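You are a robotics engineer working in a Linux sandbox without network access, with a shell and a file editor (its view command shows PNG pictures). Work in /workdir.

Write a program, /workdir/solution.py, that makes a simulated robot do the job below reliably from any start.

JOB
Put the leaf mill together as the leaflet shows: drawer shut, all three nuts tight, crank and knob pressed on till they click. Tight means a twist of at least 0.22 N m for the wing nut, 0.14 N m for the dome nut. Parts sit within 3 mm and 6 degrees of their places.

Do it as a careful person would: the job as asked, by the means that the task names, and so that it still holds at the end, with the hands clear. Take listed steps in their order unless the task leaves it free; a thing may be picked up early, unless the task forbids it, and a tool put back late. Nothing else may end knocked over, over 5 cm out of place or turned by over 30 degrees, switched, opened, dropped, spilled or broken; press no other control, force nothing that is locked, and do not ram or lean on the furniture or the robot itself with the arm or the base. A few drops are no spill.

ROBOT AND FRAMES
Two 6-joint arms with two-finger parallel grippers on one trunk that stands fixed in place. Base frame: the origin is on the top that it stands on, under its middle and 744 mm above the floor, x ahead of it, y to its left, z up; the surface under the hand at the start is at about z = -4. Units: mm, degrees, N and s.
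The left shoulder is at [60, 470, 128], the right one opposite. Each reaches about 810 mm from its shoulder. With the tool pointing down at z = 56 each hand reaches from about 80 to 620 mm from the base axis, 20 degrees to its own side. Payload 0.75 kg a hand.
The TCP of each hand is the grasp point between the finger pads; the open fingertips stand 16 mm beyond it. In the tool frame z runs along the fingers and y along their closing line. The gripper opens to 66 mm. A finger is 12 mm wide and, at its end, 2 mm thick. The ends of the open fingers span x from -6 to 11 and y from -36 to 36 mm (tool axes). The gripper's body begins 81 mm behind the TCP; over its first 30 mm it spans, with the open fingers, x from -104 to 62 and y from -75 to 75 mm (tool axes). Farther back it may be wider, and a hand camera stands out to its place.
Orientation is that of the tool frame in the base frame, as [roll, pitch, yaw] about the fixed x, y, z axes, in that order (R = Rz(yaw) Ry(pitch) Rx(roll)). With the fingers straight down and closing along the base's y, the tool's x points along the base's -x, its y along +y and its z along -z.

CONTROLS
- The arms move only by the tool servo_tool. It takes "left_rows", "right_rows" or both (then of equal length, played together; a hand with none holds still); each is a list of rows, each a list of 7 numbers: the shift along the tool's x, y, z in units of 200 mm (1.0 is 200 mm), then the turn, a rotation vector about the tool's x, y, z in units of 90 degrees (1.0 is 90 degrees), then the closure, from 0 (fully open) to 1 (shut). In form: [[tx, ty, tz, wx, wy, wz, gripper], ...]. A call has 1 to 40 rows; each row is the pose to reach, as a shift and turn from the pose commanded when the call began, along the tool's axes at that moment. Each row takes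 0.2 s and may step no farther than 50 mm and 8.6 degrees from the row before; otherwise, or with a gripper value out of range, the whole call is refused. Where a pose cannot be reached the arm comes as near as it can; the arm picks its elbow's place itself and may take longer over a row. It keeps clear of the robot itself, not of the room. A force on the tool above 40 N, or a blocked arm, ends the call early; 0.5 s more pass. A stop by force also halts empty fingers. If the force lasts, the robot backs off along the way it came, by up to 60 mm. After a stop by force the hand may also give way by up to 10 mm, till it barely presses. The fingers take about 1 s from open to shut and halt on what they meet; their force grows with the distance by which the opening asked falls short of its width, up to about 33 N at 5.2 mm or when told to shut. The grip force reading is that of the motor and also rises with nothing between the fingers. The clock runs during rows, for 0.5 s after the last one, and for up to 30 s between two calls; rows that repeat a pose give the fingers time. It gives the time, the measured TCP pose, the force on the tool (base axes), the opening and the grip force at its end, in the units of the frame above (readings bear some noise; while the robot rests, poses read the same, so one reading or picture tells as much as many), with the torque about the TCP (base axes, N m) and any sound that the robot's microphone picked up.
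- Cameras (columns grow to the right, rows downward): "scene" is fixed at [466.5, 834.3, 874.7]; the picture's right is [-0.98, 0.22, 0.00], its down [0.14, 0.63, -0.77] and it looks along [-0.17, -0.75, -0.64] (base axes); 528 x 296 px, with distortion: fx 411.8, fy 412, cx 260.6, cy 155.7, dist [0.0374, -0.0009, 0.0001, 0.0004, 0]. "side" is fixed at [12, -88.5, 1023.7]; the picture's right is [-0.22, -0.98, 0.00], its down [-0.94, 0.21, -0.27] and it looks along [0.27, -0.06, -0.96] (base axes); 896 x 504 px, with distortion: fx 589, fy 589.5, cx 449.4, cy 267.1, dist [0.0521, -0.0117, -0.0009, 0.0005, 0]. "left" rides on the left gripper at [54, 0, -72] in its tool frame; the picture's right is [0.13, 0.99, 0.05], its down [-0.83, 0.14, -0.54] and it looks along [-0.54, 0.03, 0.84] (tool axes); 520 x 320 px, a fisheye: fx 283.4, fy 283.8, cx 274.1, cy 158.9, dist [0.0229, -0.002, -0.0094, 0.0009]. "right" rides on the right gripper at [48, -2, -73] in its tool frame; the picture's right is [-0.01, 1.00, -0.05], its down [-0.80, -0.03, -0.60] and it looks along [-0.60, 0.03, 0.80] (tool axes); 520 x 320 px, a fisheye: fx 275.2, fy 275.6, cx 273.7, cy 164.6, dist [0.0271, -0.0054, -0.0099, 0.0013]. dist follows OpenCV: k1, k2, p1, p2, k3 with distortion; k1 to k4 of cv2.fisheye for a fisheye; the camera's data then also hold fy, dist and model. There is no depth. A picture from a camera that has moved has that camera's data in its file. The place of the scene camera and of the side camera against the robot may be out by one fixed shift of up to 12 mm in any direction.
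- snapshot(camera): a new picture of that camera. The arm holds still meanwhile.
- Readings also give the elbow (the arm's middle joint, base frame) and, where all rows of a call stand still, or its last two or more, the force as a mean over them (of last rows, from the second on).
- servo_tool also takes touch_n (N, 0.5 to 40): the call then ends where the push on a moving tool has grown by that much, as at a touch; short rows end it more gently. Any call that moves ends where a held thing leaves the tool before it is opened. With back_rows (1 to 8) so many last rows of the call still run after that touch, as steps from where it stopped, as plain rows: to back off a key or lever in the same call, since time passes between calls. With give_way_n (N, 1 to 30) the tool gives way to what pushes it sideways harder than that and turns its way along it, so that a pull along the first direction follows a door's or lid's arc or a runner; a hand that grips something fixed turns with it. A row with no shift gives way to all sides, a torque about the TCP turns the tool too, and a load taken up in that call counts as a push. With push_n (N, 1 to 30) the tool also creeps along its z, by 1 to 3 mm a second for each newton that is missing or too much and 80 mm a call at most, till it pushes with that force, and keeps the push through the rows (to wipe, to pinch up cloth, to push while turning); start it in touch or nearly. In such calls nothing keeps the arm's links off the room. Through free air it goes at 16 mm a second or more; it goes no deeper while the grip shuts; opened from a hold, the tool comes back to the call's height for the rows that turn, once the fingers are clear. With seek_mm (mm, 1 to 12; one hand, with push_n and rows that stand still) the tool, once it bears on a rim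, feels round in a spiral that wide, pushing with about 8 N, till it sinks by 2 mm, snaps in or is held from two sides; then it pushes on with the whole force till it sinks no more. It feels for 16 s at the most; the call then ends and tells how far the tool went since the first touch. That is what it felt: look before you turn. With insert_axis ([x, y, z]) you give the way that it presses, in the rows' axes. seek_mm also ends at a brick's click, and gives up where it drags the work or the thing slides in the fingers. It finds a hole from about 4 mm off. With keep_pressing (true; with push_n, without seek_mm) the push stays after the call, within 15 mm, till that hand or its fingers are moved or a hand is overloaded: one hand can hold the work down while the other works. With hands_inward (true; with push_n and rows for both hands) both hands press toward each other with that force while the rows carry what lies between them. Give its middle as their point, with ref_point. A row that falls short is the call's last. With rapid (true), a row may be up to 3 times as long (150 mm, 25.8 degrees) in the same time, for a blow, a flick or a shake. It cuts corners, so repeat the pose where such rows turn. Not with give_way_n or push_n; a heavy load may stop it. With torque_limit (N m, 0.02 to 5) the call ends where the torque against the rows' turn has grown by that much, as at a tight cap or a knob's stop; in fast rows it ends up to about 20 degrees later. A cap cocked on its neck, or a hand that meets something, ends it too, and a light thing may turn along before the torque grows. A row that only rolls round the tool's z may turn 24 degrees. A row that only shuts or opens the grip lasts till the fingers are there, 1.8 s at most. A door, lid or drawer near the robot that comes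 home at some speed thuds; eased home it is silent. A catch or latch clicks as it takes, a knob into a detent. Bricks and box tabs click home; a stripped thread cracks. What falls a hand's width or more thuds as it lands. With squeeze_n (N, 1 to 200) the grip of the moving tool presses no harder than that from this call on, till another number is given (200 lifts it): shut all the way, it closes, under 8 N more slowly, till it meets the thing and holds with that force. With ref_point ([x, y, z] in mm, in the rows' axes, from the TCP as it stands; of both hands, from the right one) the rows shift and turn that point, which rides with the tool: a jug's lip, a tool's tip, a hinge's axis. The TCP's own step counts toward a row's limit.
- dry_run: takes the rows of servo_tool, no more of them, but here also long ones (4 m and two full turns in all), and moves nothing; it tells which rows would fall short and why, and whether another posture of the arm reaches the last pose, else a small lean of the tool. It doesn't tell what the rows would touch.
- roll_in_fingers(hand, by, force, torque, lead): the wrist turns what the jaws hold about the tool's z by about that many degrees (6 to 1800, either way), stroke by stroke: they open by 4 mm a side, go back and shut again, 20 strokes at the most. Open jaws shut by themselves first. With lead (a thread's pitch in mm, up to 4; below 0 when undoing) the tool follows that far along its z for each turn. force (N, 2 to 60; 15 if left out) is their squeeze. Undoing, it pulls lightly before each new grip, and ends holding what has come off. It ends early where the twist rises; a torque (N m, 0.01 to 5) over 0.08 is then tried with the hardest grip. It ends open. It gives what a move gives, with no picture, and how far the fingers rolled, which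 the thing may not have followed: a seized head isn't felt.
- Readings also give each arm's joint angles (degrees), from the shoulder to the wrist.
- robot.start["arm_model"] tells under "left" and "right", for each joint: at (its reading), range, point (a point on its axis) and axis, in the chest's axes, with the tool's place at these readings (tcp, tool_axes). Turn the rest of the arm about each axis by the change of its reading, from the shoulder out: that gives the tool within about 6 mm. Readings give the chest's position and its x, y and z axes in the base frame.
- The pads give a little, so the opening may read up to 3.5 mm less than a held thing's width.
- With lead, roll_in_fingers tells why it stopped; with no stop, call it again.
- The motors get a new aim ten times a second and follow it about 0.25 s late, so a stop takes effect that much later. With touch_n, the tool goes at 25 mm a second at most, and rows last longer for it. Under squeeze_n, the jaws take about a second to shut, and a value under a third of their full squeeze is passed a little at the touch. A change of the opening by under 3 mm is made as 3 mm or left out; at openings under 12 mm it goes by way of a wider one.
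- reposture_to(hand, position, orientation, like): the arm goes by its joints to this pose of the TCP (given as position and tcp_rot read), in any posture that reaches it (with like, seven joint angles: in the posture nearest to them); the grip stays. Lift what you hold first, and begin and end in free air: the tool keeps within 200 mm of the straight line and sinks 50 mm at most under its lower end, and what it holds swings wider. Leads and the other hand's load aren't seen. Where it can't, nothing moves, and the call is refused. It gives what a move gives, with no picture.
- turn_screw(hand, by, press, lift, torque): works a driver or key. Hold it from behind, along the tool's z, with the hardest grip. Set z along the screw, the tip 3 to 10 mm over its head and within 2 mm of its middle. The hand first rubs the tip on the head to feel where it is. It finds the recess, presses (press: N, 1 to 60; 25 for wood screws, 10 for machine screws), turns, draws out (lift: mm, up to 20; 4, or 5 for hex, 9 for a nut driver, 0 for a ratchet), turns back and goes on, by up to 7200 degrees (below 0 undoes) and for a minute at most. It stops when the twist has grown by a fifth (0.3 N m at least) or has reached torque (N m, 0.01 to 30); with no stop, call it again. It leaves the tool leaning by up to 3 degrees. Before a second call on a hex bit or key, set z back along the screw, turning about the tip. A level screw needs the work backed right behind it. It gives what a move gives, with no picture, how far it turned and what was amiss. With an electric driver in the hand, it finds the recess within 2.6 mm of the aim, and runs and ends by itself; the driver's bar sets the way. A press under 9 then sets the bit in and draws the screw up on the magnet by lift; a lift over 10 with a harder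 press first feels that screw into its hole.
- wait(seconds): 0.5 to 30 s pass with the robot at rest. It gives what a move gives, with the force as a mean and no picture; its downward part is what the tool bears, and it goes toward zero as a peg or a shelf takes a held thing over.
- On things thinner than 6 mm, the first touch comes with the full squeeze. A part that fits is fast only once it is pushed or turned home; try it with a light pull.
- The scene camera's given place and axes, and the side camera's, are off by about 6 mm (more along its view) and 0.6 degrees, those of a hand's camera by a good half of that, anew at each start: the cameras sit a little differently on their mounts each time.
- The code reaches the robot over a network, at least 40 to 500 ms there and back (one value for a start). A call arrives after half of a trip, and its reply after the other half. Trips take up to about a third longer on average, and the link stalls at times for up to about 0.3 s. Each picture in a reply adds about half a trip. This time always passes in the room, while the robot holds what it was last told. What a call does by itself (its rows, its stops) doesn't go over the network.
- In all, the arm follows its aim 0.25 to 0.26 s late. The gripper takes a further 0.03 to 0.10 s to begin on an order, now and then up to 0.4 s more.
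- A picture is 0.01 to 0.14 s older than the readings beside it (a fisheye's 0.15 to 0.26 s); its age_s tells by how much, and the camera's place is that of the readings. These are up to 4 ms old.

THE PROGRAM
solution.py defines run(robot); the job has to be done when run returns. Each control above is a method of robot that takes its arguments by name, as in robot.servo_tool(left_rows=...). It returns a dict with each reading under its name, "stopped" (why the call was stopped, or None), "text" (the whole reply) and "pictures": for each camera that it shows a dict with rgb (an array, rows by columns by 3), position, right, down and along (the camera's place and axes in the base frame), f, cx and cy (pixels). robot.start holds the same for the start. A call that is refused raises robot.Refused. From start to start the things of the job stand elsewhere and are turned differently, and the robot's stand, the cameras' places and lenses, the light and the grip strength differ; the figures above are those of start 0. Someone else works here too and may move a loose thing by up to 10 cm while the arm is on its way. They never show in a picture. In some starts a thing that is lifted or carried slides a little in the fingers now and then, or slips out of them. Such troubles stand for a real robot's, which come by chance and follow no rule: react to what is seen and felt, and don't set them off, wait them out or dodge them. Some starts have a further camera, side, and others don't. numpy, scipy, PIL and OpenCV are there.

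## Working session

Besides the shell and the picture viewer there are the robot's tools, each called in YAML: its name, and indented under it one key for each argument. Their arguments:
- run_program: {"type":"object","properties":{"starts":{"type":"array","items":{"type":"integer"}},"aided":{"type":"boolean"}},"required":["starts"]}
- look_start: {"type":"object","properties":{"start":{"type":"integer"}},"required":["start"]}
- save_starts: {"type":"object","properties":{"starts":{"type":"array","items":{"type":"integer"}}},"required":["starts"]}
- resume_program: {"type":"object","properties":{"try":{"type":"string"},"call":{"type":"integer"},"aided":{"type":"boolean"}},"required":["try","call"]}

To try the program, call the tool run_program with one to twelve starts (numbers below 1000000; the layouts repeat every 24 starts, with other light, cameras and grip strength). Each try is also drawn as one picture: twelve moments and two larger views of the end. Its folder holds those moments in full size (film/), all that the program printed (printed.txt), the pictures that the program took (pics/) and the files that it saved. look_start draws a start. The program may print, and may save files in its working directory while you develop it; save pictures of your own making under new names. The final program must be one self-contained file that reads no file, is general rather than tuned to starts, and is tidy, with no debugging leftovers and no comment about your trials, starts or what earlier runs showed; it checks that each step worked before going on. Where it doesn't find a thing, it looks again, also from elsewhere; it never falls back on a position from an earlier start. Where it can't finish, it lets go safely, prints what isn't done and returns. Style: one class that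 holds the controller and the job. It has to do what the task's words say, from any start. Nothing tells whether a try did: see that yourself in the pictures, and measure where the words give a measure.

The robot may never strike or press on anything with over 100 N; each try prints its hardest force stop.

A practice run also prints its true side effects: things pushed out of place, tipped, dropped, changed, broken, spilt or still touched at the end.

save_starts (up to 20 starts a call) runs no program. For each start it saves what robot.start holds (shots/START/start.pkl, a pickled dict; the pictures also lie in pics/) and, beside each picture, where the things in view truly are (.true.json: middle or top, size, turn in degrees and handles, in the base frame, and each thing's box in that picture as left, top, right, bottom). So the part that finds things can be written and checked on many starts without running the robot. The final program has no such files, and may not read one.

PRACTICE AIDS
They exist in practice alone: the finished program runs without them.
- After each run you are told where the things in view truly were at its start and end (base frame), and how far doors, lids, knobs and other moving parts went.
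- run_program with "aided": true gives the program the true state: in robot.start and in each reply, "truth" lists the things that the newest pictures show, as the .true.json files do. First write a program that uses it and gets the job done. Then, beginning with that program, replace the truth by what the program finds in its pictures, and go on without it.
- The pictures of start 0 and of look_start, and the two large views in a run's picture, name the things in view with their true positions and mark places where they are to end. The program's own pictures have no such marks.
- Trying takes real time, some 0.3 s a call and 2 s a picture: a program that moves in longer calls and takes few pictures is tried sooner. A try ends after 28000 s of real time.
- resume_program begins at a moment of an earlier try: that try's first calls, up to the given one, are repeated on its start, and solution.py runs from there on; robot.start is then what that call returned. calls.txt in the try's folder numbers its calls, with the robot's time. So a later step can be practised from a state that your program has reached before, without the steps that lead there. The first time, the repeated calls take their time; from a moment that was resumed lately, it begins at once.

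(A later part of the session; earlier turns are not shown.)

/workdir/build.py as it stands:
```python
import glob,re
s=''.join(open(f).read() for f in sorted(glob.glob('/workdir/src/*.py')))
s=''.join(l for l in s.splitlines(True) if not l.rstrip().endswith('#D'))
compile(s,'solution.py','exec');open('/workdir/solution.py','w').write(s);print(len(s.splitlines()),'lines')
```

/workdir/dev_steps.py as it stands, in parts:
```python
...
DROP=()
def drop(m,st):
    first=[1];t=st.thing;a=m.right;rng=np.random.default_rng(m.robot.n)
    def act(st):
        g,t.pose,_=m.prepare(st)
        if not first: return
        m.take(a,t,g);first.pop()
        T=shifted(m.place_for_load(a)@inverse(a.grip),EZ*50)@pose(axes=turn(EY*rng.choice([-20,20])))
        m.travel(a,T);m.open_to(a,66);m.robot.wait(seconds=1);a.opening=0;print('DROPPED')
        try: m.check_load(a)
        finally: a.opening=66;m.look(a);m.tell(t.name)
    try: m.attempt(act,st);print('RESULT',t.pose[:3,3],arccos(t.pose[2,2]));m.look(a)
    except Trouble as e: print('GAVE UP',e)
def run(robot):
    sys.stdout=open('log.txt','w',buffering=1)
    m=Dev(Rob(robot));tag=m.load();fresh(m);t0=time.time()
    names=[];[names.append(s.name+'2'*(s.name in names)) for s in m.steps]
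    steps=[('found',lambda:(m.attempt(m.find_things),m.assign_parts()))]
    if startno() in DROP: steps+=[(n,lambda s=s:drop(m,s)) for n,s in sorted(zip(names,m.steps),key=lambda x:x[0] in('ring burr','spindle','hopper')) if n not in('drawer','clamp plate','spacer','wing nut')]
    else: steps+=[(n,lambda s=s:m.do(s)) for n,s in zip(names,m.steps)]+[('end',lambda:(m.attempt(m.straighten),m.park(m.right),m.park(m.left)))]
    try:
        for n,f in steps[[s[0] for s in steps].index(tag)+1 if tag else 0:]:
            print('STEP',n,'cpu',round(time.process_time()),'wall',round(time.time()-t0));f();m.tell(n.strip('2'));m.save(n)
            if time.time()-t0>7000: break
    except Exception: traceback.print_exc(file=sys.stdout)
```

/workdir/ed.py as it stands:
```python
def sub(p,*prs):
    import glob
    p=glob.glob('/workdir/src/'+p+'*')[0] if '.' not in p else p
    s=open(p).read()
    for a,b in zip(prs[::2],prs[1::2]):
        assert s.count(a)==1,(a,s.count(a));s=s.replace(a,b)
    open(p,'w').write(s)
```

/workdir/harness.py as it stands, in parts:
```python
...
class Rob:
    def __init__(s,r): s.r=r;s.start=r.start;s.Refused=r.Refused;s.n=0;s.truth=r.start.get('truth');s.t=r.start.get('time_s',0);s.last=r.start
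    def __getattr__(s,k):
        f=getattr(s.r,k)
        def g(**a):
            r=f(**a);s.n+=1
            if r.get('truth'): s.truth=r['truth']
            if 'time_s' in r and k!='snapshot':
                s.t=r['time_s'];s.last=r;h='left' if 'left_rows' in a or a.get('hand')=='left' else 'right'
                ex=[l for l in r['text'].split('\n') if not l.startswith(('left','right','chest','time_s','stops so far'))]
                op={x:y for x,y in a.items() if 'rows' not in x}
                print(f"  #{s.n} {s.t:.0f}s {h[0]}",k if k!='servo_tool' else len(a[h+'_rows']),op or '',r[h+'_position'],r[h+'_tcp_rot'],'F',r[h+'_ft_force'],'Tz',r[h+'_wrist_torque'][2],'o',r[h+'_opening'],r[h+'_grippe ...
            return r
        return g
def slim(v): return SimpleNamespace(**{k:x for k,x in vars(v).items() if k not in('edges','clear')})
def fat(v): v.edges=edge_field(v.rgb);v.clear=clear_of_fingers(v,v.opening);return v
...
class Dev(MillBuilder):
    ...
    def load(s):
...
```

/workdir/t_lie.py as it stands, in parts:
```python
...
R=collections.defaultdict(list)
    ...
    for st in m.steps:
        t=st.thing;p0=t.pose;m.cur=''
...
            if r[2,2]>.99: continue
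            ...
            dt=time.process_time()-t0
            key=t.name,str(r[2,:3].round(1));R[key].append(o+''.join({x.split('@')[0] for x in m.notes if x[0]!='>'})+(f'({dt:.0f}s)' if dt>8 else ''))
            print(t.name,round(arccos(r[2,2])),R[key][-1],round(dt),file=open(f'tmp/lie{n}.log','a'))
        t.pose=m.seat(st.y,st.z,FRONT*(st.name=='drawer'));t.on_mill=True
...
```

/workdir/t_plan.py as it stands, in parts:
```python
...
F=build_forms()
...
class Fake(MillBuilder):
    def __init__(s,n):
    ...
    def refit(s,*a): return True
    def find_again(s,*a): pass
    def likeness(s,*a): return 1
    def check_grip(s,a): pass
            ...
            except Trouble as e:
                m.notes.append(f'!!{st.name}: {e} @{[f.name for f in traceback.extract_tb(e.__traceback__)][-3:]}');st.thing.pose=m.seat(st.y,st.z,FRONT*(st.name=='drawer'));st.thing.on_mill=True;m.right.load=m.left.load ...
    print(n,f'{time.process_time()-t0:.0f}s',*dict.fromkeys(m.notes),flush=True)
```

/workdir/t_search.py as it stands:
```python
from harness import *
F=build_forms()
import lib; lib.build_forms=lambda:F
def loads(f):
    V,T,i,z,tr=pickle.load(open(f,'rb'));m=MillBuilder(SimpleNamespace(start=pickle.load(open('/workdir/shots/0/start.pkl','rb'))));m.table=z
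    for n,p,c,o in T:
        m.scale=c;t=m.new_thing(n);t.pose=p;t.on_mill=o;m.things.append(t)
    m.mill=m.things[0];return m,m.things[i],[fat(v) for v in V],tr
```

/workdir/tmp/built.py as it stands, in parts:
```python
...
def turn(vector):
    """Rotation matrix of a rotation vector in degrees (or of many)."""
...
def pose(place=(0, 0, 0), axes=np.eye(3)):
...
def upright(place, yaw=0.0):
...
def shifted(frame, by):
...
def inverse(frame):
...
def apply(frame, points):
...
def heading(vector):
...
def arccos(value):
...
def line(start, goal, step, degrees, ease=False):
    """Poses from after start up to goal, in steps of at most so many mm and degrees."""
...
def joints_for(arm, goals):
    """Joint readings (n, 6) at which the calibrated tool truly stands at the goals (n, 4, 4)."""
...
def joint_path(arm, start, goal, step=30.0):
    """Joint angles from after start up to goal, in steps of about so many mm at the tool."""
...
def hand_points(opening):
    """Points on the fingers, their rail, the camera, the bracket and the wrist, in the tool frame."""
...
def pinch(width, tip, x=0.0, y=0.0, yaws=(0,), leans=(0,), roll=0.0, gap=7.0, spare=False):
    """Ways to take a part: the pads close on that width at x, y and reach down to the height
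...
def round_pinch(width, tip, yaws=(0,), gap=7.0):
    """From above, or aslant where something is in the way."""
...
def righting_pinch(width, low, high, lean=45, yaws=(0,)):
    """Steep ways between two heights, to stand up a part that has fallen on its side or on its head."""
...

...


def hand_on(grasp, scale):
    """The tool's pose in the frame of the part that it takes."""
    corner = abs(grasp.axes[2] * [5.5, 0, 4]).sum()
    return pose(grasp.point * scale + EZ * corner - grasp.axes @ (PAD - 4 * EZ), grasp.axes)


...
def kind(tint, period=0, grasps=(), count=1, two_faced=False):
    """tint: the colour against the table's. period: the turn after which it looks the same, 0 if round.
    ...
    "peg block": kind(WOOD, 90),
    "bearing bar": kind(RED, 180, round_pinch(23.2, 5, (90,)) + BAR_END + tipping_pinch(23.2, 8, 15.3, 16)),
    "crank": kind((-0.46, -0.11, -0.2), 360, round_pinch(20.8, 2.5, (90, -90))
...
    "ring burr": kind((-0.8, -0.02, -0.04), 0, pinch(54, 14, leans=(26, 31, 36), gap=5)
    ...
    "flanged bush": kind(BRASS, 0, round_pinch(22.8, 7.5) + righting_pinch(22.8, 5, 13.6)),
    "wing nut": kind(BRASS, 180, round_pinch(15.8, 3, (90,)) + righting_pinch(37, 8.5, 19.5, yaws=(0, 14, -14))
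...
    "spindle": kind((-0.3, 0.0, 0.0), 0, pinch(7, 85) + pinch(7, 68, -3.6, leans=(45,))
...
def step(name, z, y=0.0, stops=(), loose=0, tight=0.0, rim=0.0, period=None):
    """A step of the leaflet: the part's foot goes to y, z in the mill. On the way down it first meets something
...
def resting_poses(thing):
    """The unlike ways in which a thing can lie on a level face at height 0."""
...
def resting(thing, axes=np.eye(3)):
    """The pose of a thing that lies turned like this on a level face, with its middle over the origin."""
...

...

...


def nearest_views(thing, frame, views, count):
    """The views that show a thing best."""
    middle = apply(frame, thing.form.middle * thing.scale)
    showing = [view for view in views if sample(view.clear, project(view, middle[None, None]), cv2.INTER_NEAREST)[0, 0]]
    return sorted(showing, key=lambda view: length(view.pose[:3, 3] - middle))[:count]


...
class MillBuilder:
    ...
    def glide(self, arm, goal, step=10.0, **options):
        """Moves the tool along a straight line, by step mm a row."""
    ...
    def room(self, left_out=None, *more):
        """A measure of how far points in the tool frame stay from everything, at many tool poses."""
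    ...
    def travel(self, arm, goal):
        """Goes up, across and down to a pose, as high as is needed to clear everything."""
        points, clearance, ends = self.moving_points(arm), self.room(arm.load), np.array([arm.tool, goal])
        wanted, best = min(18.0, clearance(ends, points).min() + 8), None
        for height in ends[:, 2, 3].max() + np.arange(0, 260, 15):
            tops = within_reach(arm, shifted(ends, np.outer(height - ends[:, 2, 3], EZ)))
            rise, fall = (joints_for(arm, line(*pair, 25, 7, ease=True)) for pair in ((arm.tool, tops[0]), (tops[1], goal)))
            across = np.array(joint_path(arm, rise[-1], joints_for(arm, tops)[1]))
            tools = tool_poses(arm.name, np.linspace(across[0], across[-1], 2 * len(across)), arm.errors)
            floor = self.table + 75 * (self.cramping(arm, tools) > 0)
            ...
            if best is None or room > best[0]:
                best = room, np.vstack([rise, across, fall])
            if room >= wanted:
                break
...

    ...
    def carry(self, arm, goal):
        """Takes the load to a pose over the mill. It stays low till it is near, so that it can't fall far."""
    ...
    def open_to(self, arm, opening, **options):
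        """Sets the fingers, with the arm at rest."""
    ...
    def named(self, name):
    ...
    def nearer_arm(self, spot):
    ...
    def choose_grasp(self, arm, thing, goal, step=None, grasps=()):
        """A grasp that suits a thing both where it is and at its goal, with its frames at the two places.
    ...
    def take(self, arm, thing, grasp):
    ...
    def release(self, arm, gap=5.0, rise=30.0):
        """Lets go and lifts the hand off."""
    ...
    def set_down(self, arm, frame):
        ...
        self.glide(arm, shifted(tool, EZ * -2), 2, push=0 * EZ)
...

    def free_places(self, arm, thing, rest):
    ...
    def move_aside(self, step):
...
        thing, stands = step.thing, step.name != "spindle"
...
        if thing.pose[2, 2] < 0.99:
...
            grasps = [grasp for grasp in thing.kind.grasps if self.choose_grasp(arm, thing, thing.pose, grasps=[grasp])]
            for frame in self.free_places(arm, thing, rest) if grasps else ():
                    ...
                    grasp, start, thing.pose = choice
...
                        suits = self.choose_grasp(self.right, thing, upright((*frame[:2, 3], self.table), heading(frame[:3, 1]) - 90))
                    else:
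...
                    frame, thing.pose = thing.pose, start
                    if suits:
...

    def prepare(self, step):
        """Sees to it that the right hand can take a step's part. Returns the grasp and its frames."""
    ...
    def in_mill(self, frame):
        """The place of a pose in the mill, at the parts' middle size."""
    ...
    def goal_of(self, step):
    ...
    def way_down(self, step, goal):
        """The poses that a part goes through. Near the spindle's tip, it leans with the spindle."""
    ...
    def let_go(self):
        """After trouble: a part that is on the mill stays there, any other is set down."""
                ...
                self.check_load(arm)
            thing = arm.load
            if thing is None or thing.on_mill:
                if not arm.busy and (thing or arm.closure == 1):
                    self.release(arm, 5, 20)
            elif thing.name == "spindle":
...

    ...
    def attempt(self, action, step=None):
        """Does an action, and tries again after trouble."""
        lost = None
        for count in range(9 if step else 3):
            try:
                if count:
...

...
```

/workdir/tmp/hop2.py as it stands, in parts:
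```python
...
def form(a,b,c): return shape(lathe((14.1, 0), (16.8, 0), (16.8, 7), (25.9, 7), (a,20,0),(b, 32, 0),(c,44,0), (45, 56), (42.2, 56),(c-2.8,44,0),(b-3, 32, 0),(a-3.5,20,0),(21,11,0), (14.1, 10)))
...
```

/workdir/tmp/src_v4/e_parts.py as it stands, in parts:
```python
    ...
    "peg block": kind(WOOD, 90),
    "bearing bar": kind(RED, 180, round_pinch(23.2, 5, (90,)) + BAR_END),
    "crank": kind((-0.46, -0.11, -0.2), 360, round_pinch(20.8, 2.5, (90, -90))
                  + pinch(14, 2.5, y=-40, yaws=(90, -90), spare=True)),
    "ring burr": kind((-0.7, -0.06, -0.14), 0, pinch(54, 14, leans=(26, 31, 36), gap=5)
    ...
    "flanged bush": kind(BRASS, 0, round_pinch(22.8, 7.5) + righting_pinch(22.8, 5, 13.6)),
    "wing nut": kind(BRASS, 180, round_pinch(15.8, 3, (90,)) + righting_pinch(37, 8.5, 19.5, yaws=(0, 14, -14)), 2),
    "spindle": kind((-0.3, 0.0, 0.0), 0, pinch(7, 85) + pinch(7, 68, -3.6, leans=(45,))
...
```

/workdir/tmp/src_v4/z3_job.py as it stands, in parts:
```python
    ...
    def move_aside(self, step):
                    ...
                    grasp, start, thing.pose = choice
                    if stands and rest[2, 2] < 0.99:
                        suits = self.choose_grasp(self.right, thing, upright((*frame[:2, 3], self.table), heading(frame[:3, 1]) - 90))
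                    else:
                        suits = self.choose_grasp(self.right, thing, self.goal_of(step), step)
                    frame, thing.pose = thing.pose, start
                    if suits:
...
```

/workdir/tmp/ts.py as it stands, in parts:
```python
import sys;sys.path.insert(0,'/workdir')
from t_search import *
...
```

```bash
cd /workdir && cat > tmp/e2.py <<'E'
import sys; sys.path.insert(0,'/workdir')
from ed import sub
sub('e_','''def hand_on(grasp, scale):''','''def tipping_pinch(width, low, high, y):
    """Ways to turn a long flat part back over, from its back or from its edge."""
    return pinch(width, low - 4, y=y, yaws=(90, -90), leans=(120, 135, -120, -135), gap=5, spare=True) + [
        grasp for roll in (90, -90) for grasp in pinch(high - low, (low + high) / 2, 0, y, (0, 180), (90,), roll, 5, True)]


def hand_on(grasp, scale):''','''round_pinch(23.2, 5, (90,)) + BAR_END),''','''round_pinch(23.2, 5, (90,)) + BAR_END + tipping_pinch(23.2, 8, 15.3, 16)),''',
'''+ pinch(14, 2.5, y=-40, yaws=(90, -90), spare=True)),''','''+ pinch(14, 2.5, y=-40, yaws=(90, -90), spare=True) + tipping_pinch(14, 0, 10.9, -40)),''',
'''round_pinch(15.8, 3, (90,)) + righting_pinch(37, 8.5, 19.5, yaws=(0, 14, -14)), 2),''','''round_pinch(15.8, 3, (90,)) + righting_pinch(37, 8.5, 19.5, yaws=(0, 14, -14))
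                     + righting_pinch(15.8, 1, 11.4, yaws=(90,))
                     + pinch(3.6, 9.5, y=13, yaws=(90, -90), leans=(45, 90, 135, -45, -90, -135), gap=5, spare=True), 2),''')
sub('f_','''def nearest_views(thing, frame, views, count):''','''def tipped_poses(thing):
    """Tilted poses on a level face from which a thing tips back on to its foot."""
    def height(tilt):
        return apply(resting(thing, turn(tilt)), thing.form.middle * thing.scale)[2]

    tilts = [axis * angle for angle in (38, -38, 58, -58) for axis in (EX, EY)]
    return [resting(thing, turn(tilt)) for tilt in tilts if height(1.15 * tilt) > height(1.1 * tilt)]


def nearest_views(thing, frame, views, count):''')
sub('z3','''        """Either hand sets a part down at a free place from where the right hand can fit it. A part that
        has fallen over may first have to be laid so that the right hand can stand it up."""
        thing, stands = step.thing, step.name != "spindle"
        rests = [resting(thing)] * stands
        if thing.pose[2, 2] < 0.99:
            rests += [rest for rest in resting_poses(thing) if abs(rest[2, 2]) < 0.7]
        for rest, arm in product(rests, sorted(self.arms, key=lambda arm: arm is not self.nearer_arm(thing.pose[:3, 3]))):
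''','''        """Either hand sets a part down at a free place from where the right hand can fit it. A part that has
        fallen over may first have to be laid so that the right hand can stand it up, or else be tipped over."""
        thing, stands = step.thing, step.name != "spindle"
        rests = [(resting(thing), "fit")] * stands
        if thing.pose[2, 2] < 0.99:
            rests += [(rest, "stand" if stands else "fit") for rest in resting_poses(thing) if abs(rest[2, 2]) < 0.7]
            rests += [(rest, "tip") for rest in tipped_poses(thing)]
        arms = sorted(self.arms, key=lambda arm: arm is not self.nearer_arm(thing.pose[:3, 3]))
        for (rest, purpose), arm in product(rests, arms):
''','''                    if stands and rest[2, 2] < 0.99:
''','''                    if purpose == "stand":
''','''                        suits = self.choose_grasp(self.right, thing, self.goal_of(step), step)
''','''                        suits = purpose == "tip" or self.choose_grasp(self.right, thing, self.goal_of(step), step)
''','''        thing = arm.load
        self.release(arm)
        thing.pose = pose((*thing.pose[:2, 3], frame[2, 3]), frame[:3, :3])
''','''        arm.load.pose, arm.load = pose((*(arm.tool @ arm.grip)[:2, 3], frame[2, 3]), frame[:3, :3]), None
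        self.open_to(arm, arm.opening + 11)
        if abs(tool[2, 1]) > 0.5:  # a finger is under the part
            self.glide(arm, arm.tool @ pose(EZ * -25), 5)
        self.glide(arm, shifted(arm.tool, EZ * 30), 8)
''')
sub('t_lie.py','''        t=st.thing;p0=t.pose;m.cur=''
        for r in resting_poses(t):''','''        t=st.thing;p0=t.pose;m.cur=''
        for r in resting_poses(t) if t.name in os.environ.get('ONLY',t.name) else []:''','''R[t.name,round(arccos(r[2,2]))].append''','''key=t.name,str(r[2,:3].round(1));R[key].append''','''R[t.name,round(arccos(r[2,2]))][-1]''','R[key][-1]')
E
python tmp/e2.py; export ONLY="wing nut,crank,bearing bar"; (timeout 560 python t_lie.py 0 3 6 9 > tmp/p1.txt 2>&1 & timeout 560 python t_lie.py 13 16 19 22 > tmp/p2.txt 2>&1; wait; paste -d'|' tmp/p1.txt tmp/p2.txt | cut -c1-200); ls runs/04*/search*.pkl | wc -l; cat tmp/ts.py
```

```text
wing nut [1.  0.1 0. ] 2 2:hit1.4:hit1.7 X0(8s) 2 2 X0(9s) 1 1|
wing nut [-1.   0.3  0. ] X0(9s) X0(9s) 2 2 2 2 1 2|
wing nut [ 0.8  0.  -0.6] 2 X0(9s) 2 2 2:hit1.1 2:hit1.9 2 X0(9s)|
wing nut [-0.1  0.8  0.6] 1(19s) 1 1:lee-0j5l 1 1 0 0 1|
wing nut [-0.  0. -1.] 2:hit0.6:hit1.7:hit1.1 2 2 2 2(8s) 2(9s) 2(8s) 2|
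bearing bar [-0.  0. -1.] X0 X0 X0 X0|
bearing bar [1. 0. 0.] 2(8s) 2(9s) X1out of reach:lee-1j6r:hit0.9:hit1.6:lee-1j5r(10s) 2(9s)|
crank [-1.  0.  0.] X0 X0(12s) X0(15s) X0(16s)|
crank [1. 0. 0.] X0(14s) X0(14s) X0(15s) X0(17s)|
crank [-0.5 -0.2 -0.9] X0(10s) X0(10s) X0(15s) X0(17s)|
crank [-0.1 -0.2 -1. ] X0(9s) X0 X0 X0(12s)|
crank [ 0.2 -0.2 -0.9] X0(10s) X0(10s) X0(10s) X4ke the crank:hit1.3:hit1.8(49s)|
163
import sys;sys.path.insert(0,'/workdir')
from t_search import *
import glob
for f in sorted(glob.glob('runs/041_start*/search*.pkl')):
    V,T,i,z,tr=pickle.load(open(f,'rb'))
    if len(V)!=3: continue
    m,t,V,tr=loads(f)
    tru=[x for x in tr if NM.get(x['name'],x['name'])==t.name]
    tru=min(tru,key=lambda x:length(x['centre']-t.pose[:3,3])) if tru else None
    mid,size=middle_of(t),max(t.form.radius,t.form.top/2)
    ch=Chart(V,z,mid-size-40,mid+size+40);o=[]
    import io,contextlib
    for r in resting_poses(t):
        with contextlib.redirect_stdout(io.StringIO()): P=m.likely_poses(t,ch,V,[shifted(r,EZ*z)])
        if P:
            n=sum(len(seen_edges(t,P[0],v)) for v in V)
            o.append(f"{arccos(r[2,2]):.0f}:{m.likeness(t,P[0],V):.2f}/{n}")
    print(f[14:16],t.name[:6],tru and (tru['tilt'],int(length(tru['centre']-mid))),*o)
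```

```bash
cd /workdir && cat > tmp/tp2.py <<'E'
import sys; sys.path.insert(0,'/workdir')
from t_plan import *
m=Fake(0);a=m.right
def ok(t,g,F):
    T=F@hand_on(g,t.scale);P=hand_points(min(66,g.width*t.scale+2*g.gap));h=apply(T,P)[:,2]
    return min(h[P[:,2]>-20].min()+.5,h[P[:,2]<=-20].min()-6),arccos(-T[2,2])
for n in sys.argv[1:]:
    t=m.named(n)
    for r in resting_poses(t)[0:]+tipped_poses(t):
        o=[(i,*ok(t,g,r)) for i,g in enumerate(t.kind.grasps)]
        print(n,r[2,:3].round(1),' '.join(f'{i}:{h:.0f}/{l:.0f}' for i,h,l in o if h>-6))
E
python tmp/tp2.py 'bearing bar' crank 'wing nut' | cut -c1-200
```

```text
bearing bar [-0.  0. -1.] 7:-2/45 9:-3/45 11:-2/45 13:-3/45
bearing bar [0. 0. 1.] 0:5/0 1:5/20 2:5/20 3:5/35 4:11/0 5:11/20
bearing bar [1. 0. 0.] 15:7/0 17:7/0
bearing bar [0.  0.6 0.8] 0:31/38 1:34/18 2:24/58 3:-2/73 4:13/38 5:6/58
bearing bar [-0.6  0.   0.8] 0:-2/38 1:-0/42 2:-0/42 3:-0/50 4:4/38 5:4/42 14:5/52 16:5/52
bearing bar [ 0.  -0.6  0.8] 0:32/38 1:4/58 2:34/18 3:36/3 4:60/38 5:62/18
bearing bar [0.6 0.  0.8] 0:-2/38 1:-0/42 2:-0/42 3:-0/50 4:4/38 5:4/42 15:5/52 17:5/52
bearing bar [0.  0.8 0.5] 0:32/58 1:42/38 2:-1/78 4:4/58 8:15/62 10:39/62 11:14/77 16:-2/90 17:-2/90
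bearing bar [ 0.  -0.8  0.5] 0:12/58 2:42/38 3:43/23 4:46/58 5:77/38 6:13/62
crank [0. 0. 1.] 0:2/0 1:2/0 2:3/20 3:2/20 4:2/35 5:3/20 6:2/20 7:2/35 8:2/0 9:2/0
crank [-1.  0.  0.] 18:6/1 20:6/1
crank [1. 0. 0.] 19:6/1 21:6/1
crank [-0.5 -0.2 -0.9] 10:-4/54 11:7/42 13:2/61 16:6/54 17:7/42
crank [-0.1 -0.2 -1. ] 10:12/47 11:12/32 13:3/58 16:11/47 17:12/32
crank [ 0.2 -0.2 -0.9] 10:6/49 11:10/35 13:2/59 16:9/49 17:10/35
crank [0.  0.6 0.8] 0:51/38 1:52/38 2:54/18 3:44/58 4:18/73 5:24/58 6:54/18 7:56/3 8:27/38 9:28/38
crank [-0.6  0.   0.8] 0:-4/38 1:-4/38 2:-2/42 3:-2/42 4:-2/50 5:-2/42 6:-2/42 7:-2/50 8:-1/38 9:-1/38 18:-2/52 20:-2/52
crank [ 0.  -0.6  0.8] 0:5/38 1:5/38 3:7/18 4:9/3 5:7/18 6:-3/58 8:29/38 9:29/38
crank [0.6 0.  0.8] 0:-4/38 1:-4/38 2:-2/42 3:-2/42 4:-2/50 5:-2/42 6:-2/42 7:-2/50 8:-1/38 9:-1/38 19:-2/52 21:-2/52
crank [0.  0.8 0.5] 0:61/58 1:41/58 2:71/38 3:27/78 4:4/93 6:71/38 7:72/23 8:28/58 9:7/58 12:-5/62 14:19/62
crank [ 0.  -0.8  0.5] 1:-3/58 3:7/38 4:8/23 5:6/38 8:9/58 9:30/58 10:21/62 11:-5/77 16:-3/62
wing nut [1.  0.1 0. ] 7:0/45 8:-2/46 9:-5/48 13:3/4 14:1/10 15:-3/18 19:1/45 20:-1/46 21:-5/48
wing nut [-1.   0.3  0. ] 4:-3/47 6:3/45 10:-1/15 12:5/1 16:-4/47 18:2/45
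wing nut [ 0.8  0.  -0.6] 13:-1/35 14:-5/37 15:-5/37 19:2/10 20:-3/15 21:-3/15
wing nut [0. 0. 1.] 0:3/0 1:3/20 2:3/20 3:3/35 4:8/45 5:8/45 6:8/45 7:9/45 8:9/45 9:9/45 22:1/45 23:1/45 28:9/45 31:10/45 34:9/45 37:10/45
wing nut [-0.1  0.8  0.6] 0:2/51 1:4/31 23:5/7 25:3/39 31:21/7 32:18/39 34:21/7 35:18/39
wing nut [-0.  0. -1.] 16:1/45 17:1/45 18:1/45 19:0/45 20:0/45 21:0/45 26:9/45 27:8/45 30:-2/45 33:-3/45 36:-2/45 39:-3/45
wing nut [0.  0.6 0.8] 0:4/38 1:6/18 2:-4/58 4:-5/56 6:-4/49 8:-3/49 23:6/7 31:21/7 32:5/52 34:21/7 35:17/52
wing nut [-0.6  0.   0.8] 0:-3/38 1:-2/42 2:-2/42 3:-2/50 4:13/7 5:9/12 6:9/12 10:10/52 11:6/53 12:6/53 22:-4/56 28:3/56 31:-2/56 34:4/56 37:-1/56
wing nut [ 0.  -0.6  0.8] 0:4/38 2:6/18 3:8/3 4:-5/56 5:-4/49 9:-3/49 22:6/7 24:3/52 28:5/7 29:2/52 37:5/7
wing nut [0.6 0.  0.8] 0:-3/38 1:-2/42 2:-2/42 3:-2/50 7:13/7 8:9/12 9:9/12 13:-3/52 22:-5/56 28:4/56 31:-1/56 34:3/56 37:-2/56
wing nut [0.  0.8 0.5] 0:-3/58 1:6/38 23:7/13 25:6/32 31:22/13 32:21/32 34:23/13 35:21/32
wing nut [ 0.  -0.8  0.5] 2:7/38 3:8/23 22:7/13 24:5/32 28:1/13 29:-1/32 37:1/13 38:-1/32
```

```bash
cd /workdir && cat > tmp/e3.py <<'E'
import sys; sys.path.insert(0,'/workdir')
from ed import sub
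sub('e_','''def tipping_pinch(width, low, high, y):
    """Ways to turn a long flat part back over, from its back or from its edge."""
    return pinch(width, low - 4, y=y, yaws=(90, -90), leans=(120, 135, -120, -135), gap=5, spare=True) + [
        grasp for roll in (90, -90) for grasp in pinch(high - low, (low + high) / 2, 0, y, (0, 180), (90,), roll, 5, True)]
''','''def face_pinch(low, high, x=1.0, y=0.0, sides=(1,)):
    """Ways to take a part that has fallen on its side by its top and its bottom."""
    return [grasp for side, roll in product(sides, (90, -90))
            for grasp in pinch(high - low, (low + high) / 2, -side * x, y, (0,), (90 * side,), roll, 5, True)]


def tipping_pinch(width, low, high, y):
    """Ways to turn a long flat part back over, from its back or from its edge."""
    return pinch(width, high - 14, y=y, yaws=(90, -90), leans=(120, 135, -120, -135), gap=5, spare=True) + face_pinch(
        low, high, 4, y, (1, -1))
''','''                     + righting_pinch(15.8, 1, 11.4, yaws=(90,))
                     + pinch(3.6, 9.5, y=13, yaws=(90, -90), leans=(45, 90, 135, -45, -90, -135), gap=5, spare=True), 2),''',
'''                     + pinch(15.8, -1, yaws=(90,), leans=(135, 180), gap=5, spare=True) + face_pinch(0, 11.4)
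                     + righting_pinch(15.8, -6, 10), 2),''',
'righting_pinch(17.2, 8, 19), 2, two_faced=True)','righting_pinch(17.2, 8, 19) + face_pinch(0, 26.8),\n                   2, two_faced=True)',
'righting_pinch(21.2, 1, 10.6), two_faced=True)','righting_pinch(21.2, 1, 10.6) + face_pinch(0, 11.6, 3),\n                         two_faced=True)',
'righting_pinch(16.8, 6, 18))','righting_pinch(16.8, 6, 18) + face_pinch(0, 23.4))',
'righting_pinch(22.8, 5, 13.6))','righting_pinch(22.8, 5, 13.6) + face_pinch(0, 14.3))')
sub('f_','(38, -38, 58, -58)','(39, -39, 58, -58)')
E
python tmp/e3.py; export ONLY="wing nut,crank,bearing bar"; (timeout 560 python t_lie.py 0 3 > tmp/p1.txt 2>&1 & timeout 560 python t_lie.py 6 9 > tmp/p2.txt 2>&1; wait; paste -d'|' tmp/p1.txt tmp/p2.txt | cut -c1-200); cat t_search.py
```

```text
wing nut [1.  0.1 0. ] 2 2:hit1.4:hit1.7 2 2|wing nut [1.  0.1 0. ] 2 2 1 1
wing nut [-1.   0.3  0. ] X0 X0 2 2|wing nut [-1.   0.3  0. ] 2 2 1 2
wing nut [ 0.8  0.  -0.6] 2 X0 2 2|wing nut [ 0.8  0.  -0.6] 2 2:hit1.9 2 X0
wing nut [-0.1  0.8  0.6] X0 X0 1:lee-0j5l 1|wing nut [-0.1  0.8  0.6] 1 0 0 X0
wing nut [-0.  0. -1.] 2:hit0.6:hit1.1:hit1.7 2(9s) 2(9s) 2|wing nut [-0.  0. -1.] 2(10s) 2(11s) 2(10s) 2
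bearing bar [-0.  0. -1.] X0(12s) 1(10s)|bearing bar [-0.  0. -1.] 2(13s) 1:hit1.7(15s)
bearing bar [1. 0. 0.] 2(9s) 2(10s)|bearing bar [1. 0. 0.] X1out of reach:lee-5j6r(10s) 2(9s)
crank [-1.  0.  0.] X0 X4ke the crank(34s)|crank [-1.  0.  0.] X4ke the crank:lee-5j6r:lee-6j6r:lee-7j6r(36s) X4ke the crank:hit0.6:lee-7j6r:lee-4j6r:lee-0j5r(38s)
crank [1. 0. 0.] X0out of reach:lee-1j5r(12s) X4ke the crank(46s)|crank [1. 0. 0.] X4ke the crank(47s) X4ke the crank(51s)
crank [-0.5 -0.2 -0.9] X0(11s) X0(10s)|crank [-0.5 -0.2 -0.9] X0(15s) X0(17s)
crank [-0.1 -0.2 -1. ] X0(11s) X0|crank [-0.1 -0.2 -1. ] X0 X0(12s)
crank [ 0.2 -0.2 -0.9] X0(11s) X0(10s)|crank [ 0.2 -0.2 -0.9] X0(11s) X4ke the crank:hit0.6:hit1.8(50s)
from harness import *
F=build_forms()
import lib; lib.build_forms=lambda:F
def loads(f):
    V,T,i,z,tr=pickle.load(open(f,'rb'));m=MillBuilder(SimpleNamespace(start=pickle.load(open('/workdir/shots/0/start.pkl','rb'))));m.table=z
    for n,p,c,o in T:
        m.scale=c;t=m.new_thing(n);t.pose=p;t.on_mill=o;m.things.append(t)
    m.mill=m.things[0];return m,m.things[i],[fat(v) for v in V],tr
```

```bash
cd /workdir && python - <<'E'
from ed import sub
sub('t_plan.py','''    def find_again(s,*a): pass
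''','''    def find_again(s,t):
        if t.pose[2,2]>.5 and t.name!='wing nut': t.pose=upright((*t.pose[:2,3],s.table),heading(t.pose[:3,0]))
''')
sub('t_lie.py',''';m.right.load=m.left.load=None
''',''';m.right.load=m.left.load=None;o+=str([m.in_mill(t.pose)[:2].round(),int(m.room(t)(t.pose,t.form.skin*t.scale,99)),*[[i for i,g in enumerate(t.kind.grasps) if m.choose_grasp(a,t,t.pose,grasps=[g])] for a in m.arms]]).replace(' ','').replace('array','')
''',"{x.split('@')[0] for x in m.notes if x[0]!='>'}","{x for x in m.notes if x[0]!='>' and 'hit' not in x}")
E
export ONLY="wing nut,crank,bearing bar"; (timeout 560 python t_lie.py 0 3 > tmp/p1.txt 2>&1 & timeout 560 python t_lie.py 6 9 > tmp/p2.txt 2>&1; wait; cat tmp/p1.txt tmp/p2.txt | grep -E "X|lee" | cut -c1-200); python tmp/tp2.py crank | cut -c1-150 | sed -n '4,6p;11,12p'
```

```text
wing nut [-1.   0.3  0. ] X0[([41.,216.]),8,[],[]] X0[([12.,119.]),10,[],[]] 2 2
wing nut [ 0.8  0.  -0.6] 2 X0[([15.,257.]),23,[],[]] 2 2
wing nut [-0.1  0.8  0.6] X0[([12.,124.]),7,[],[]] X0[([-7.,208.]),37,[],[]] 1:lee-0j5l@grip 1
bearing bar [-0.  0. -1.] X0[([72.,-154.]),26,[9,13],[]](14s) 1(11s)
crank [-1.  0.  0.] X0[([104.,-81.]),34,[],[]] 1(9s)
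crank [1. 0. 0.] X0out of reach[([58.,-165.]),52,[20],[]]:lee-1j5r@set_down(13s) 1(13s)
crank [-0.5 -0.2 -0.9] X0[([98.,-128.]),36,[16],[]](12s) X0[([115.,-67.]),25,[13],[]](12s)
crank [-0.1 -0.2 -1. ] X0[([72.,-162.]),6,[13],[]](12s) X0[([107.,17.]),34,[],[]]
crank [ 0.2 -0.2 -0.9] X0[([55.,-126.]),11,[17],[]](12s) X0[([90.,-153.]),37,[13],[]](12s)
wing nut [ 0.8  0.  -0.6] 2 2 2 X0[([16.,131.]),5,[],[]]
wing nut [-0.1  0.8  0.6] 1 0 0 X0[([73.,166.]),42,[],[]]
crank [-1.  0.  0.] 1:lee-5j6r@set_down(10s) 1(11s)
crank [1. 0. 0.] 1:lee-6j6r@look_at(13s) 1:lee-7j6r@look_at(15s)
crank [-0.5 -0.2 -0.9] X0[([83.,-132.]),27,[11,16,17],[]](17s) X0[([110.,-82.]),38,[11,16,17],[]](18s)
crank [-0.1 -0.2 -1. ] X0[([169.,-40.]),21,[],[]] X0[([63.,-118.]),4,[17],[]](13s)
crank [ 0.2 -0.2 -0.9] X0[([99.,-162.]),13,[13],[]](12s) 1(18s)
crank [-0.5 -0.2 -0.9] 10:-5/54 11:6/42 13:1/61 16:6/54 17:6/42
crank [-0.1 -0.2 -1. ] 10:11/47 11:11/32 13:2/58 16:10/47 17:11/32
crank [ 0.2 -0.2 -0.9] 10:6/49 11:9/35 13:1/59 16:8/49 17:9/35
crank [0.  0.8 0.5] 0:61/58 1:41/58 2:71/38 3:27/78 4:4/93 6:71/38 7:72/23 8:28/58 9:7/58 12:-5/62 14:19/62
crank [ 0.  -0.8  0.5] 1:-3/58 3:7/38 4:8/23 5:6/38 8:9/58 9:30/58 10:21/62 11:-4/77 16:-3/62
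```

```bash
cd /workdir && cat > tmp/e4.py <<'E'
import sys; sys.path.insert(0,'/workdir')
from ed import sub
sub('e_','''+ righting_pinch(15.8, -6, 10), 2),''','''+ pinch(15.8, -1, yaws=(90,), leans=(50, -50), gap=5, spare=True) + righting_pinch(15.8, -6, 10), 2),''')
sub('z3','''            rests += [(rest, "tip") for rest in tipped_poses(thing)]
''','''            rests += [(rest, "turn") for rest in (*tipped_poses(thing), resting(thing, turn(EZ * 90) @ thing.pose[:3, :3]))]
''','purpose == "tip" or','purpose == "turn" or')
sub('z1','''            rise, fall = (joints_for(arm, line(*pair, 25, 7, ease=True)) for pair in ((arm.tool, tops[0]), (tops[1], goal)))
            across = np.array(joint_path(arm, rise[-1], joints_for(arm, tops)[1]))
''','''            rise, fall = (np.unwrap(joints_for(arm, [start, *line(start, end, 25, 7, ease=True)])[::way], axis=0, period=360)[::way]
                          for start, end, way in ((arm.tool, tops[0], 1), (tops[1], goal, -1)))
            across = np.array(joint_path(arm, rise[-1], fall[0]))
''','best = room, np.vstack([rise, across, fall])','best = room, np.clip(np.vstack([rise[1:], across, fall[1:]]), *JOINT_RANGE + [[-1], [1]])')
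sub('harness.py','''        def g(**a):
            r=f(**a);s.n+=1
''','''        def g(**a):
            cut=False
            if k=='servo_tool' and s.drop is not None and s.m and (arm:=next((x for x in s.m.arms if x.load and x.name+'_rows' in a),None)):
                R=a[arm.name+'_rows']
                if s.drop<len(R): a[arm.name+'_rows']=R[:s.drop]+[x[:6]+[0.] for x in (R[s.drop:]+R[-1:]*3)[:3]];s.drop=None;cut=True
                else: s.drop-=len(R)
            r=f(**a);s.n+=1
            if cut:
                r=dict(r,stopped='left',text=r['text']+'\\nDROPPED left the tool');r[arm.name+'_opening']=0
''','''def __init__(s,r): s.r=r;''','''def __init__(s,r): s.drop=s.m=None;s.r=r;''')
s=open('dev_steps.py').read()
i,j=s.index('def drop('),s.index('def run(')
s=s[:i]+'''def drop(m,st):
    t=st.thing;a=m.right;rng=np.random.default_rng(m.robot.n);m.robot.m=m;m.robot.drop=int(rng.integers(10,30))+8*(t.name=='spindle')
    def act(st):
        if t.on_mill: return
        g,t.pose,goal=m.prepare(st);m.take(a,t,g)
        if m.robot.drop is not None:
            m.carry(a,m.way_down(st,goal)[0]@inverse(a.grip));m.robot.drop=None
        m.let_go()
    try: m.attempt(act,st);print('RESULT',t.pose[:3,3],arccos(t.pose[2,2]))
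    except Trouble as e:
        print('GAVE UP',e);m.robot.drop=None
        with suppress(Trouble): m.let_go()
'''+s[j:]
s=s.replace("DROP=()","DROP=range(47,55)").replace("""sorted(zip(names,m.steps),key=lambda x:x[0] in('ring burr','spindle','hopper')) if n not in('drawer','clamp plate','spacer','wing nut')""","""sorted(zip(names,m.steps),key=lambda x:x[0] not in('spindle','hopper','clamp plate')) if n not in('spacer',)""")
open('dev_steps.py','w').write(s)
sub('z3','for count in range(9 if step else 3):','for count in range(9 if step else 3):\n            if count > 3 and getattr(self.robot, "m", None): break #D')
E
python tmp/e4.py && cp dev_steps.py solution.py && python t_plan.py 3
```

```text
3 20s >bearR >spac >nut >hopp >coll
```

```bash
cd /workdir && python build.py && python -m pyflakes solution.py 2>/dev/null | head; grep -c "#D" solution.py
```

```text
2058 lines
0
```

run_program:
  starts: [47,48,49,45]

```text
start 47: the program ran to its end; ended at 3819 s after 1561 calls; force stops 0; side effects: none; picture: runs/043_start47/film.png
truly, at the start (base frame, mm): powder drawer middle [197.0, 52.0, 18.0], turned -72.0 degrees; foot bearing middle [175.0, -252.0, 7.0], turned -100.0 degrees; spindle middle [543.0, -405.0, 72.0], turned 91.0 degrees; cone burr middle [88.0, -225.0, 8.0], turned -43.0 degrees; ring burr middle [158.0, -368.0, 9.0], turned -87.0 degrees; spacer middle [317.0, 81.0, 9.0], turned -79.0 degrees; spacer middle [224.0, 138.0, 9.0], turned -114.0 degrees; clamp plate middle [437.0, -140.0, 10.0], turned 88.0 degrees; copper hopper middle [446.0, 88.0, 23.0], turned -71.0 degrees; bearing bar middle [377.0, -339.0, 3.0], turned -87.0 degrees; flanged bush middle [285.0, -359.0, 2.0], turned -98.0 degrees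; nylon collar middle [250.0, -311.0, 1.0], turned -132.0 degrees; wing nut middle [326.0, 134.0, 5.0], turned -102.0 degrees; wing nut middle [352.0, 208.0, 5.0], turned -98.0 degrees; crank middle [448.0, -373.0, 11.0], turned -73.0 degrees; dome nut middle [306.0, -453.0, 5.0], turned -78.0 degrees
truly, at the end (base frame, mm): powder drawer middle [316.0, -138.0, 29.0], turned -93.0 degrees; foot bearing middle [335.0, -139.0, 66.0], turned -119.0 degrees; cone burr middle [335.0, -139.0, 91.0], turned -33.0 degrees; ring burr middle [335.0, -139.0, 82.0], turned 90.0 degrees; spacer middle [332.0, -214.0, 82.0], turned -128.0 degrees; spacer middle [339.0, -66.0, 82.0], turned -148.0 degrees; clamp plate middle [336.0, -140.0, 100.0], turned 87.0 degrees; copper hopper middle [335.0, -139.0, 125.0], turned -119.0 degrees; bearing bar middle [336.0, -140.0, 154.0], turned -95.0 degrees; flanged bush middle [335.0, -140.0, 162.0], turned -29.0 degrees; nylon collar middle [335.0, -140.0, 175.0], turned -83.0 degrees; wing nut middle [332.0, -214.0, 114.0], turned -129.0 degrees; wing nut middle [339.0, -65.0, 114.0], turned -112.0 degrees; crank middle [333.0, -180.0, 197.0], turned -93.0 degrees; dome nut middle [335.0, -141.0, 204.0], turned -171.0 degrees; crank knob middle [332.0, -221.0, 210.0], turned 41.0 degrees
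The mill is put together.

start 48: the program ran to its end; ended at 3480 s after 1545 calls; force stops 0; side effects: none; picture: runs/043_start48/film.png
truly, at the start (base frame, mm): powder drawer middle [238.0, 19.0, 18.0], turned -107.0 degrees; foot bearing middle [217.0, -342.0, 8.0], turned -85.0 degrees; spindle middle [562.0, -411.0, 71.0], turned -37.0 degrees; cone burr middle [330.0, -315.0, 9.0], turned -87.0 degrees; ring burr middle [299.0, -501.0, 10.0], turned -97.0 degrees; spacer middle [309.0, 192.0, 10.0], turned -84.0 degrees; spacer middle [304.0, 134.0, 10.0], turned -126.0 degrees; clamp plate middle [472.0, -94.0, 12.0], turned 67.0 degrees; copper hopper middle [429.0, 93.0, 24.0], turned -77.0 degrees; bearing bar middle [383.0, -300.0, 4.0], turned -106.0 degrees; flanged bush middle [188.0, -257.0, 3.0], turned -118.0 degrees; nylon collar middle [197.0, -169.0, 2.0], turned -99.0 degrees; wing nut middle [349.0, 131.0, 6.0], turned -80.0 degrees; wing nut middle [399.0, 193.0, 6.0], turned -73.0 degrees; crank middle [453.0, -365.0, 12.0], turned -118.0 degrees; dome nut middle [281.0, -381.0, 6.0], turned -93.0 degrees
truly, at the end (base frame, mm): powder drawer middle [331.0, -130.0, 30.0], turned -90.0 degrees; foot bearing middle [350.0, -130.0, 66.0], turned -84.0 degrees; spindle middle [350.0, -131.0, 129.0], turned 20.0 degrees; cone burr middle [350.0, -130.0, 90.0], turned -41.0 degrees; ring burr middle [350.0, -131.0, 81.0], turned -6.0 degrees; spacer middle [349.0, -58.0, 81.0], turned -126.0 degrees; spacer middle [350.0, -202.0, 81.0], turned -172.0 degrees; clamp plate middle [349.0, -131.0, 98.0], turned 90.0 degrees; copper hopper middle [349.0, -130.0, 123.0], turned -16.0 degrees; bearing bar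 middle [350.0, -130.0, 150.0], turned -88.0 degrees; flanged bush middle [350.0, -130.0, 158.0], turned -86.0 degrees; nylon collar middle [350.0, -130.0, 171.0], turned -29.0 degrees; wing nut middle [350.0, -202.0, 112.0], turned 103.0 degrees; wing nut middle [349.0, -58.0, 112.0], turned 118.0 degrees; crank middle [351.0, -169.0, 193.0], turned -89.0 degrees; dome nut middle [350.0, -131.0, 199.0], turned 28.0 degrees
The mill is put together.

start 49: the program ran to its end; ended at 3970 s after 1832 calls; force stops 1, the hardest at 40 N; side effects: none; picture: runs/043_start49/film.png
truly, at the start (base frame, mm): powder drawer middle [151.0, 63.0, 21.0], turned -111.0 degrees; foot bearing middle [215.0, -62.0, 10.0], turned -82.0 degrees; spindle middle [488.0, -363.0, 75.0], turned 43.0 degrees; cone burr middle [121.0, -228.0, 11.0], turned -126.0 degrees; ring burr middle [186.0, -364.0, 12.0], turned -53.0 degrees; spacer middle [123.0, 204.0, 12.0], turned -63.0 degrees; spacer middle [223.0, 296.0, 12.0], turned -64.0 degrees; clamp plate middle [400.0, -21.0, 16.0], turned 90.0 degrees; copper hopper middle [412.0, 207.0, 27.0], turned -103.0 degrees; bearing bar middle [380.0, -259.0, 6.0], turned -116.0 degrees; flanged bush middle [278.0, 206.0, 6.0], turned -118.0 degrees; nylon collar middle [265.0, -196.0, 5.0], turned -103.0 degrees; wing nut middle [193.0, -159.0, 9.0], turned 69.0 degrees; wing nut middle [425.0, 107.0, 9.0], turned -99.0 degrees; crank middle [441.0, -206.0, 14.0], turned -59.0 degrees; dome nut middle [221.0, -294.0, 9.0], turned -104.0 degrees
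truly, at the end (base frame, mm): powder drawer middle [282.0, -76.0, 33.0], turned -89.0 degrees; foot bearing middle [302.0, -76.0, 69.0], turned 146.0 degrees; spindle middle [302.0, -77.0, 134.0], turned 92.0 degrees; cone burr middle [302.0, -77.0, 94.0], turned 64.0 degrees; ring burr middle [302.0, -76.0, 85.0], turned 114.0 degrees; spacer middle [302.0, -150.0, 85.0], turned -75.0 degrees; spacer middle [301.0, -3.0, 85.0], turned -109.0 degrees; clamp plate middle [302.0, -76.0, 102.0], turned -89.0 degrees; copper hopper middle [302.0, -75.0, 127.0], turned -111.0 degrees; bearing bar middle [302.0, -77.0, 155.0], turned -89.0 degrees; flanged bush middle [302.0, -78.0, 164.0], turned -125.0 degrees; nylon collar middle [302.0, -78.0, 177.0], turned -145.0 degrees; wing nut middle [302.0, -150.0, 117.0], turned -137.0 degrees; wing nut middle [301.0, -3.0, 117.0], turned 49.0 degrees; crank middle [303.0, -117.0, 198.0], turned -89.0 degrees; dome nut middle [303.0, -79.0, 205.0], turned 57.0 degrees
The mill is put together.

start 45: the program ran to its end; ended at 3441 s after 1577 calls; force stops 0; side effects: none; picture: runs/043_start45/film.png
truly, at the start (base frame, mm): powder drawer middle [204.0, -16.0, 21.0], turned -86.0 degrees; foot bearing middle [143.0, -219.0, 11.0], turned -109.0 degrees; spindle middle [314.0, -520.0, 72.0], turned 171.0 degrees; cone burr middle [184.0, -344.0, 12.0], turned -99.0 degrees; ring burr middle [72.0, -330.0, 13.0], turned -137.0 degrees; spacer middle [261.0, 129.0, 13.0], turned -103.0 degrees; spacer middle [342.0, 208.0, 13.0], turned -138.0 degrees; clamp plate middle [442.0, -125.0, 16.0], turned -91.0 degrees; copper hopper middle [473.0, 73.0, 26.0], turned -95.0 degrees; bearing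 bar middle [337.0, -329.0, 7.0], turned -93.0 degrees; flanged bush middle [397.0, -167.0, 7.0], turned -74.0 degrees; nylon collar middle [175.0, -266.0, 5.0], turned -77.0 degrees; wing nut middle [205.0, 85.0, 9.0], turned -57.0 degrees; wing nut middle [339.0, 150.0, 9.0], turned -81.0 degrees; crank middle [445.0, -280.0, 14.0], turned -67.0 degrees; dome nut middle [275.0, -398.0, 9.0], turned -106.0 degrees
truly, at the end (base frame, mm): powder drawer middle [293.0, -139.0, 32.0], turned -95.0 degrees; foot bearing middle [312.0, -139.0, 66.0], turned -141.0 degrees; spindle middle [312.0, -140.0, 127.0], turned -115.0 degrees; cone burr middle [312.0, -139.0, 90.0], turned 151.0 degrees; ring burr middle [311.0, -140.0, 81.0], turned 69.0 degrees; spacer middle [306.0, -208.0, 81.0], turned -137.0 degrees; spacer middle [318.0, -70.0, 81.0], turned -172.0 degrees; clamp plate middle [312.0, -140.0, 98.0], turned -95.0 degrees; copper hopper middle [312.0, -139.0, 122.0], turned -114.0 degrees; bearing bar middle [311.0, -140.0, 148.0], turned -95.0 degrees; flanged bush middle [312.0, -140.0, 156.0], turned 11.0 degrees; nylon collar middle [312.0, -140.0, 168.0], turned -54.0 degrees; wing nut middle [305.0, -209.0, 111.0], turned -149.0 degrees; wing nut middle [317.0, -70.0, 111.0], turned 55.0 degrees; crank middle [309.0, -177.0, 189.0], turned -95.0 degrees; dome nut middle [312.0, -141.0, 195.0], turned 124.0 degrees
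The mill is put together.
```

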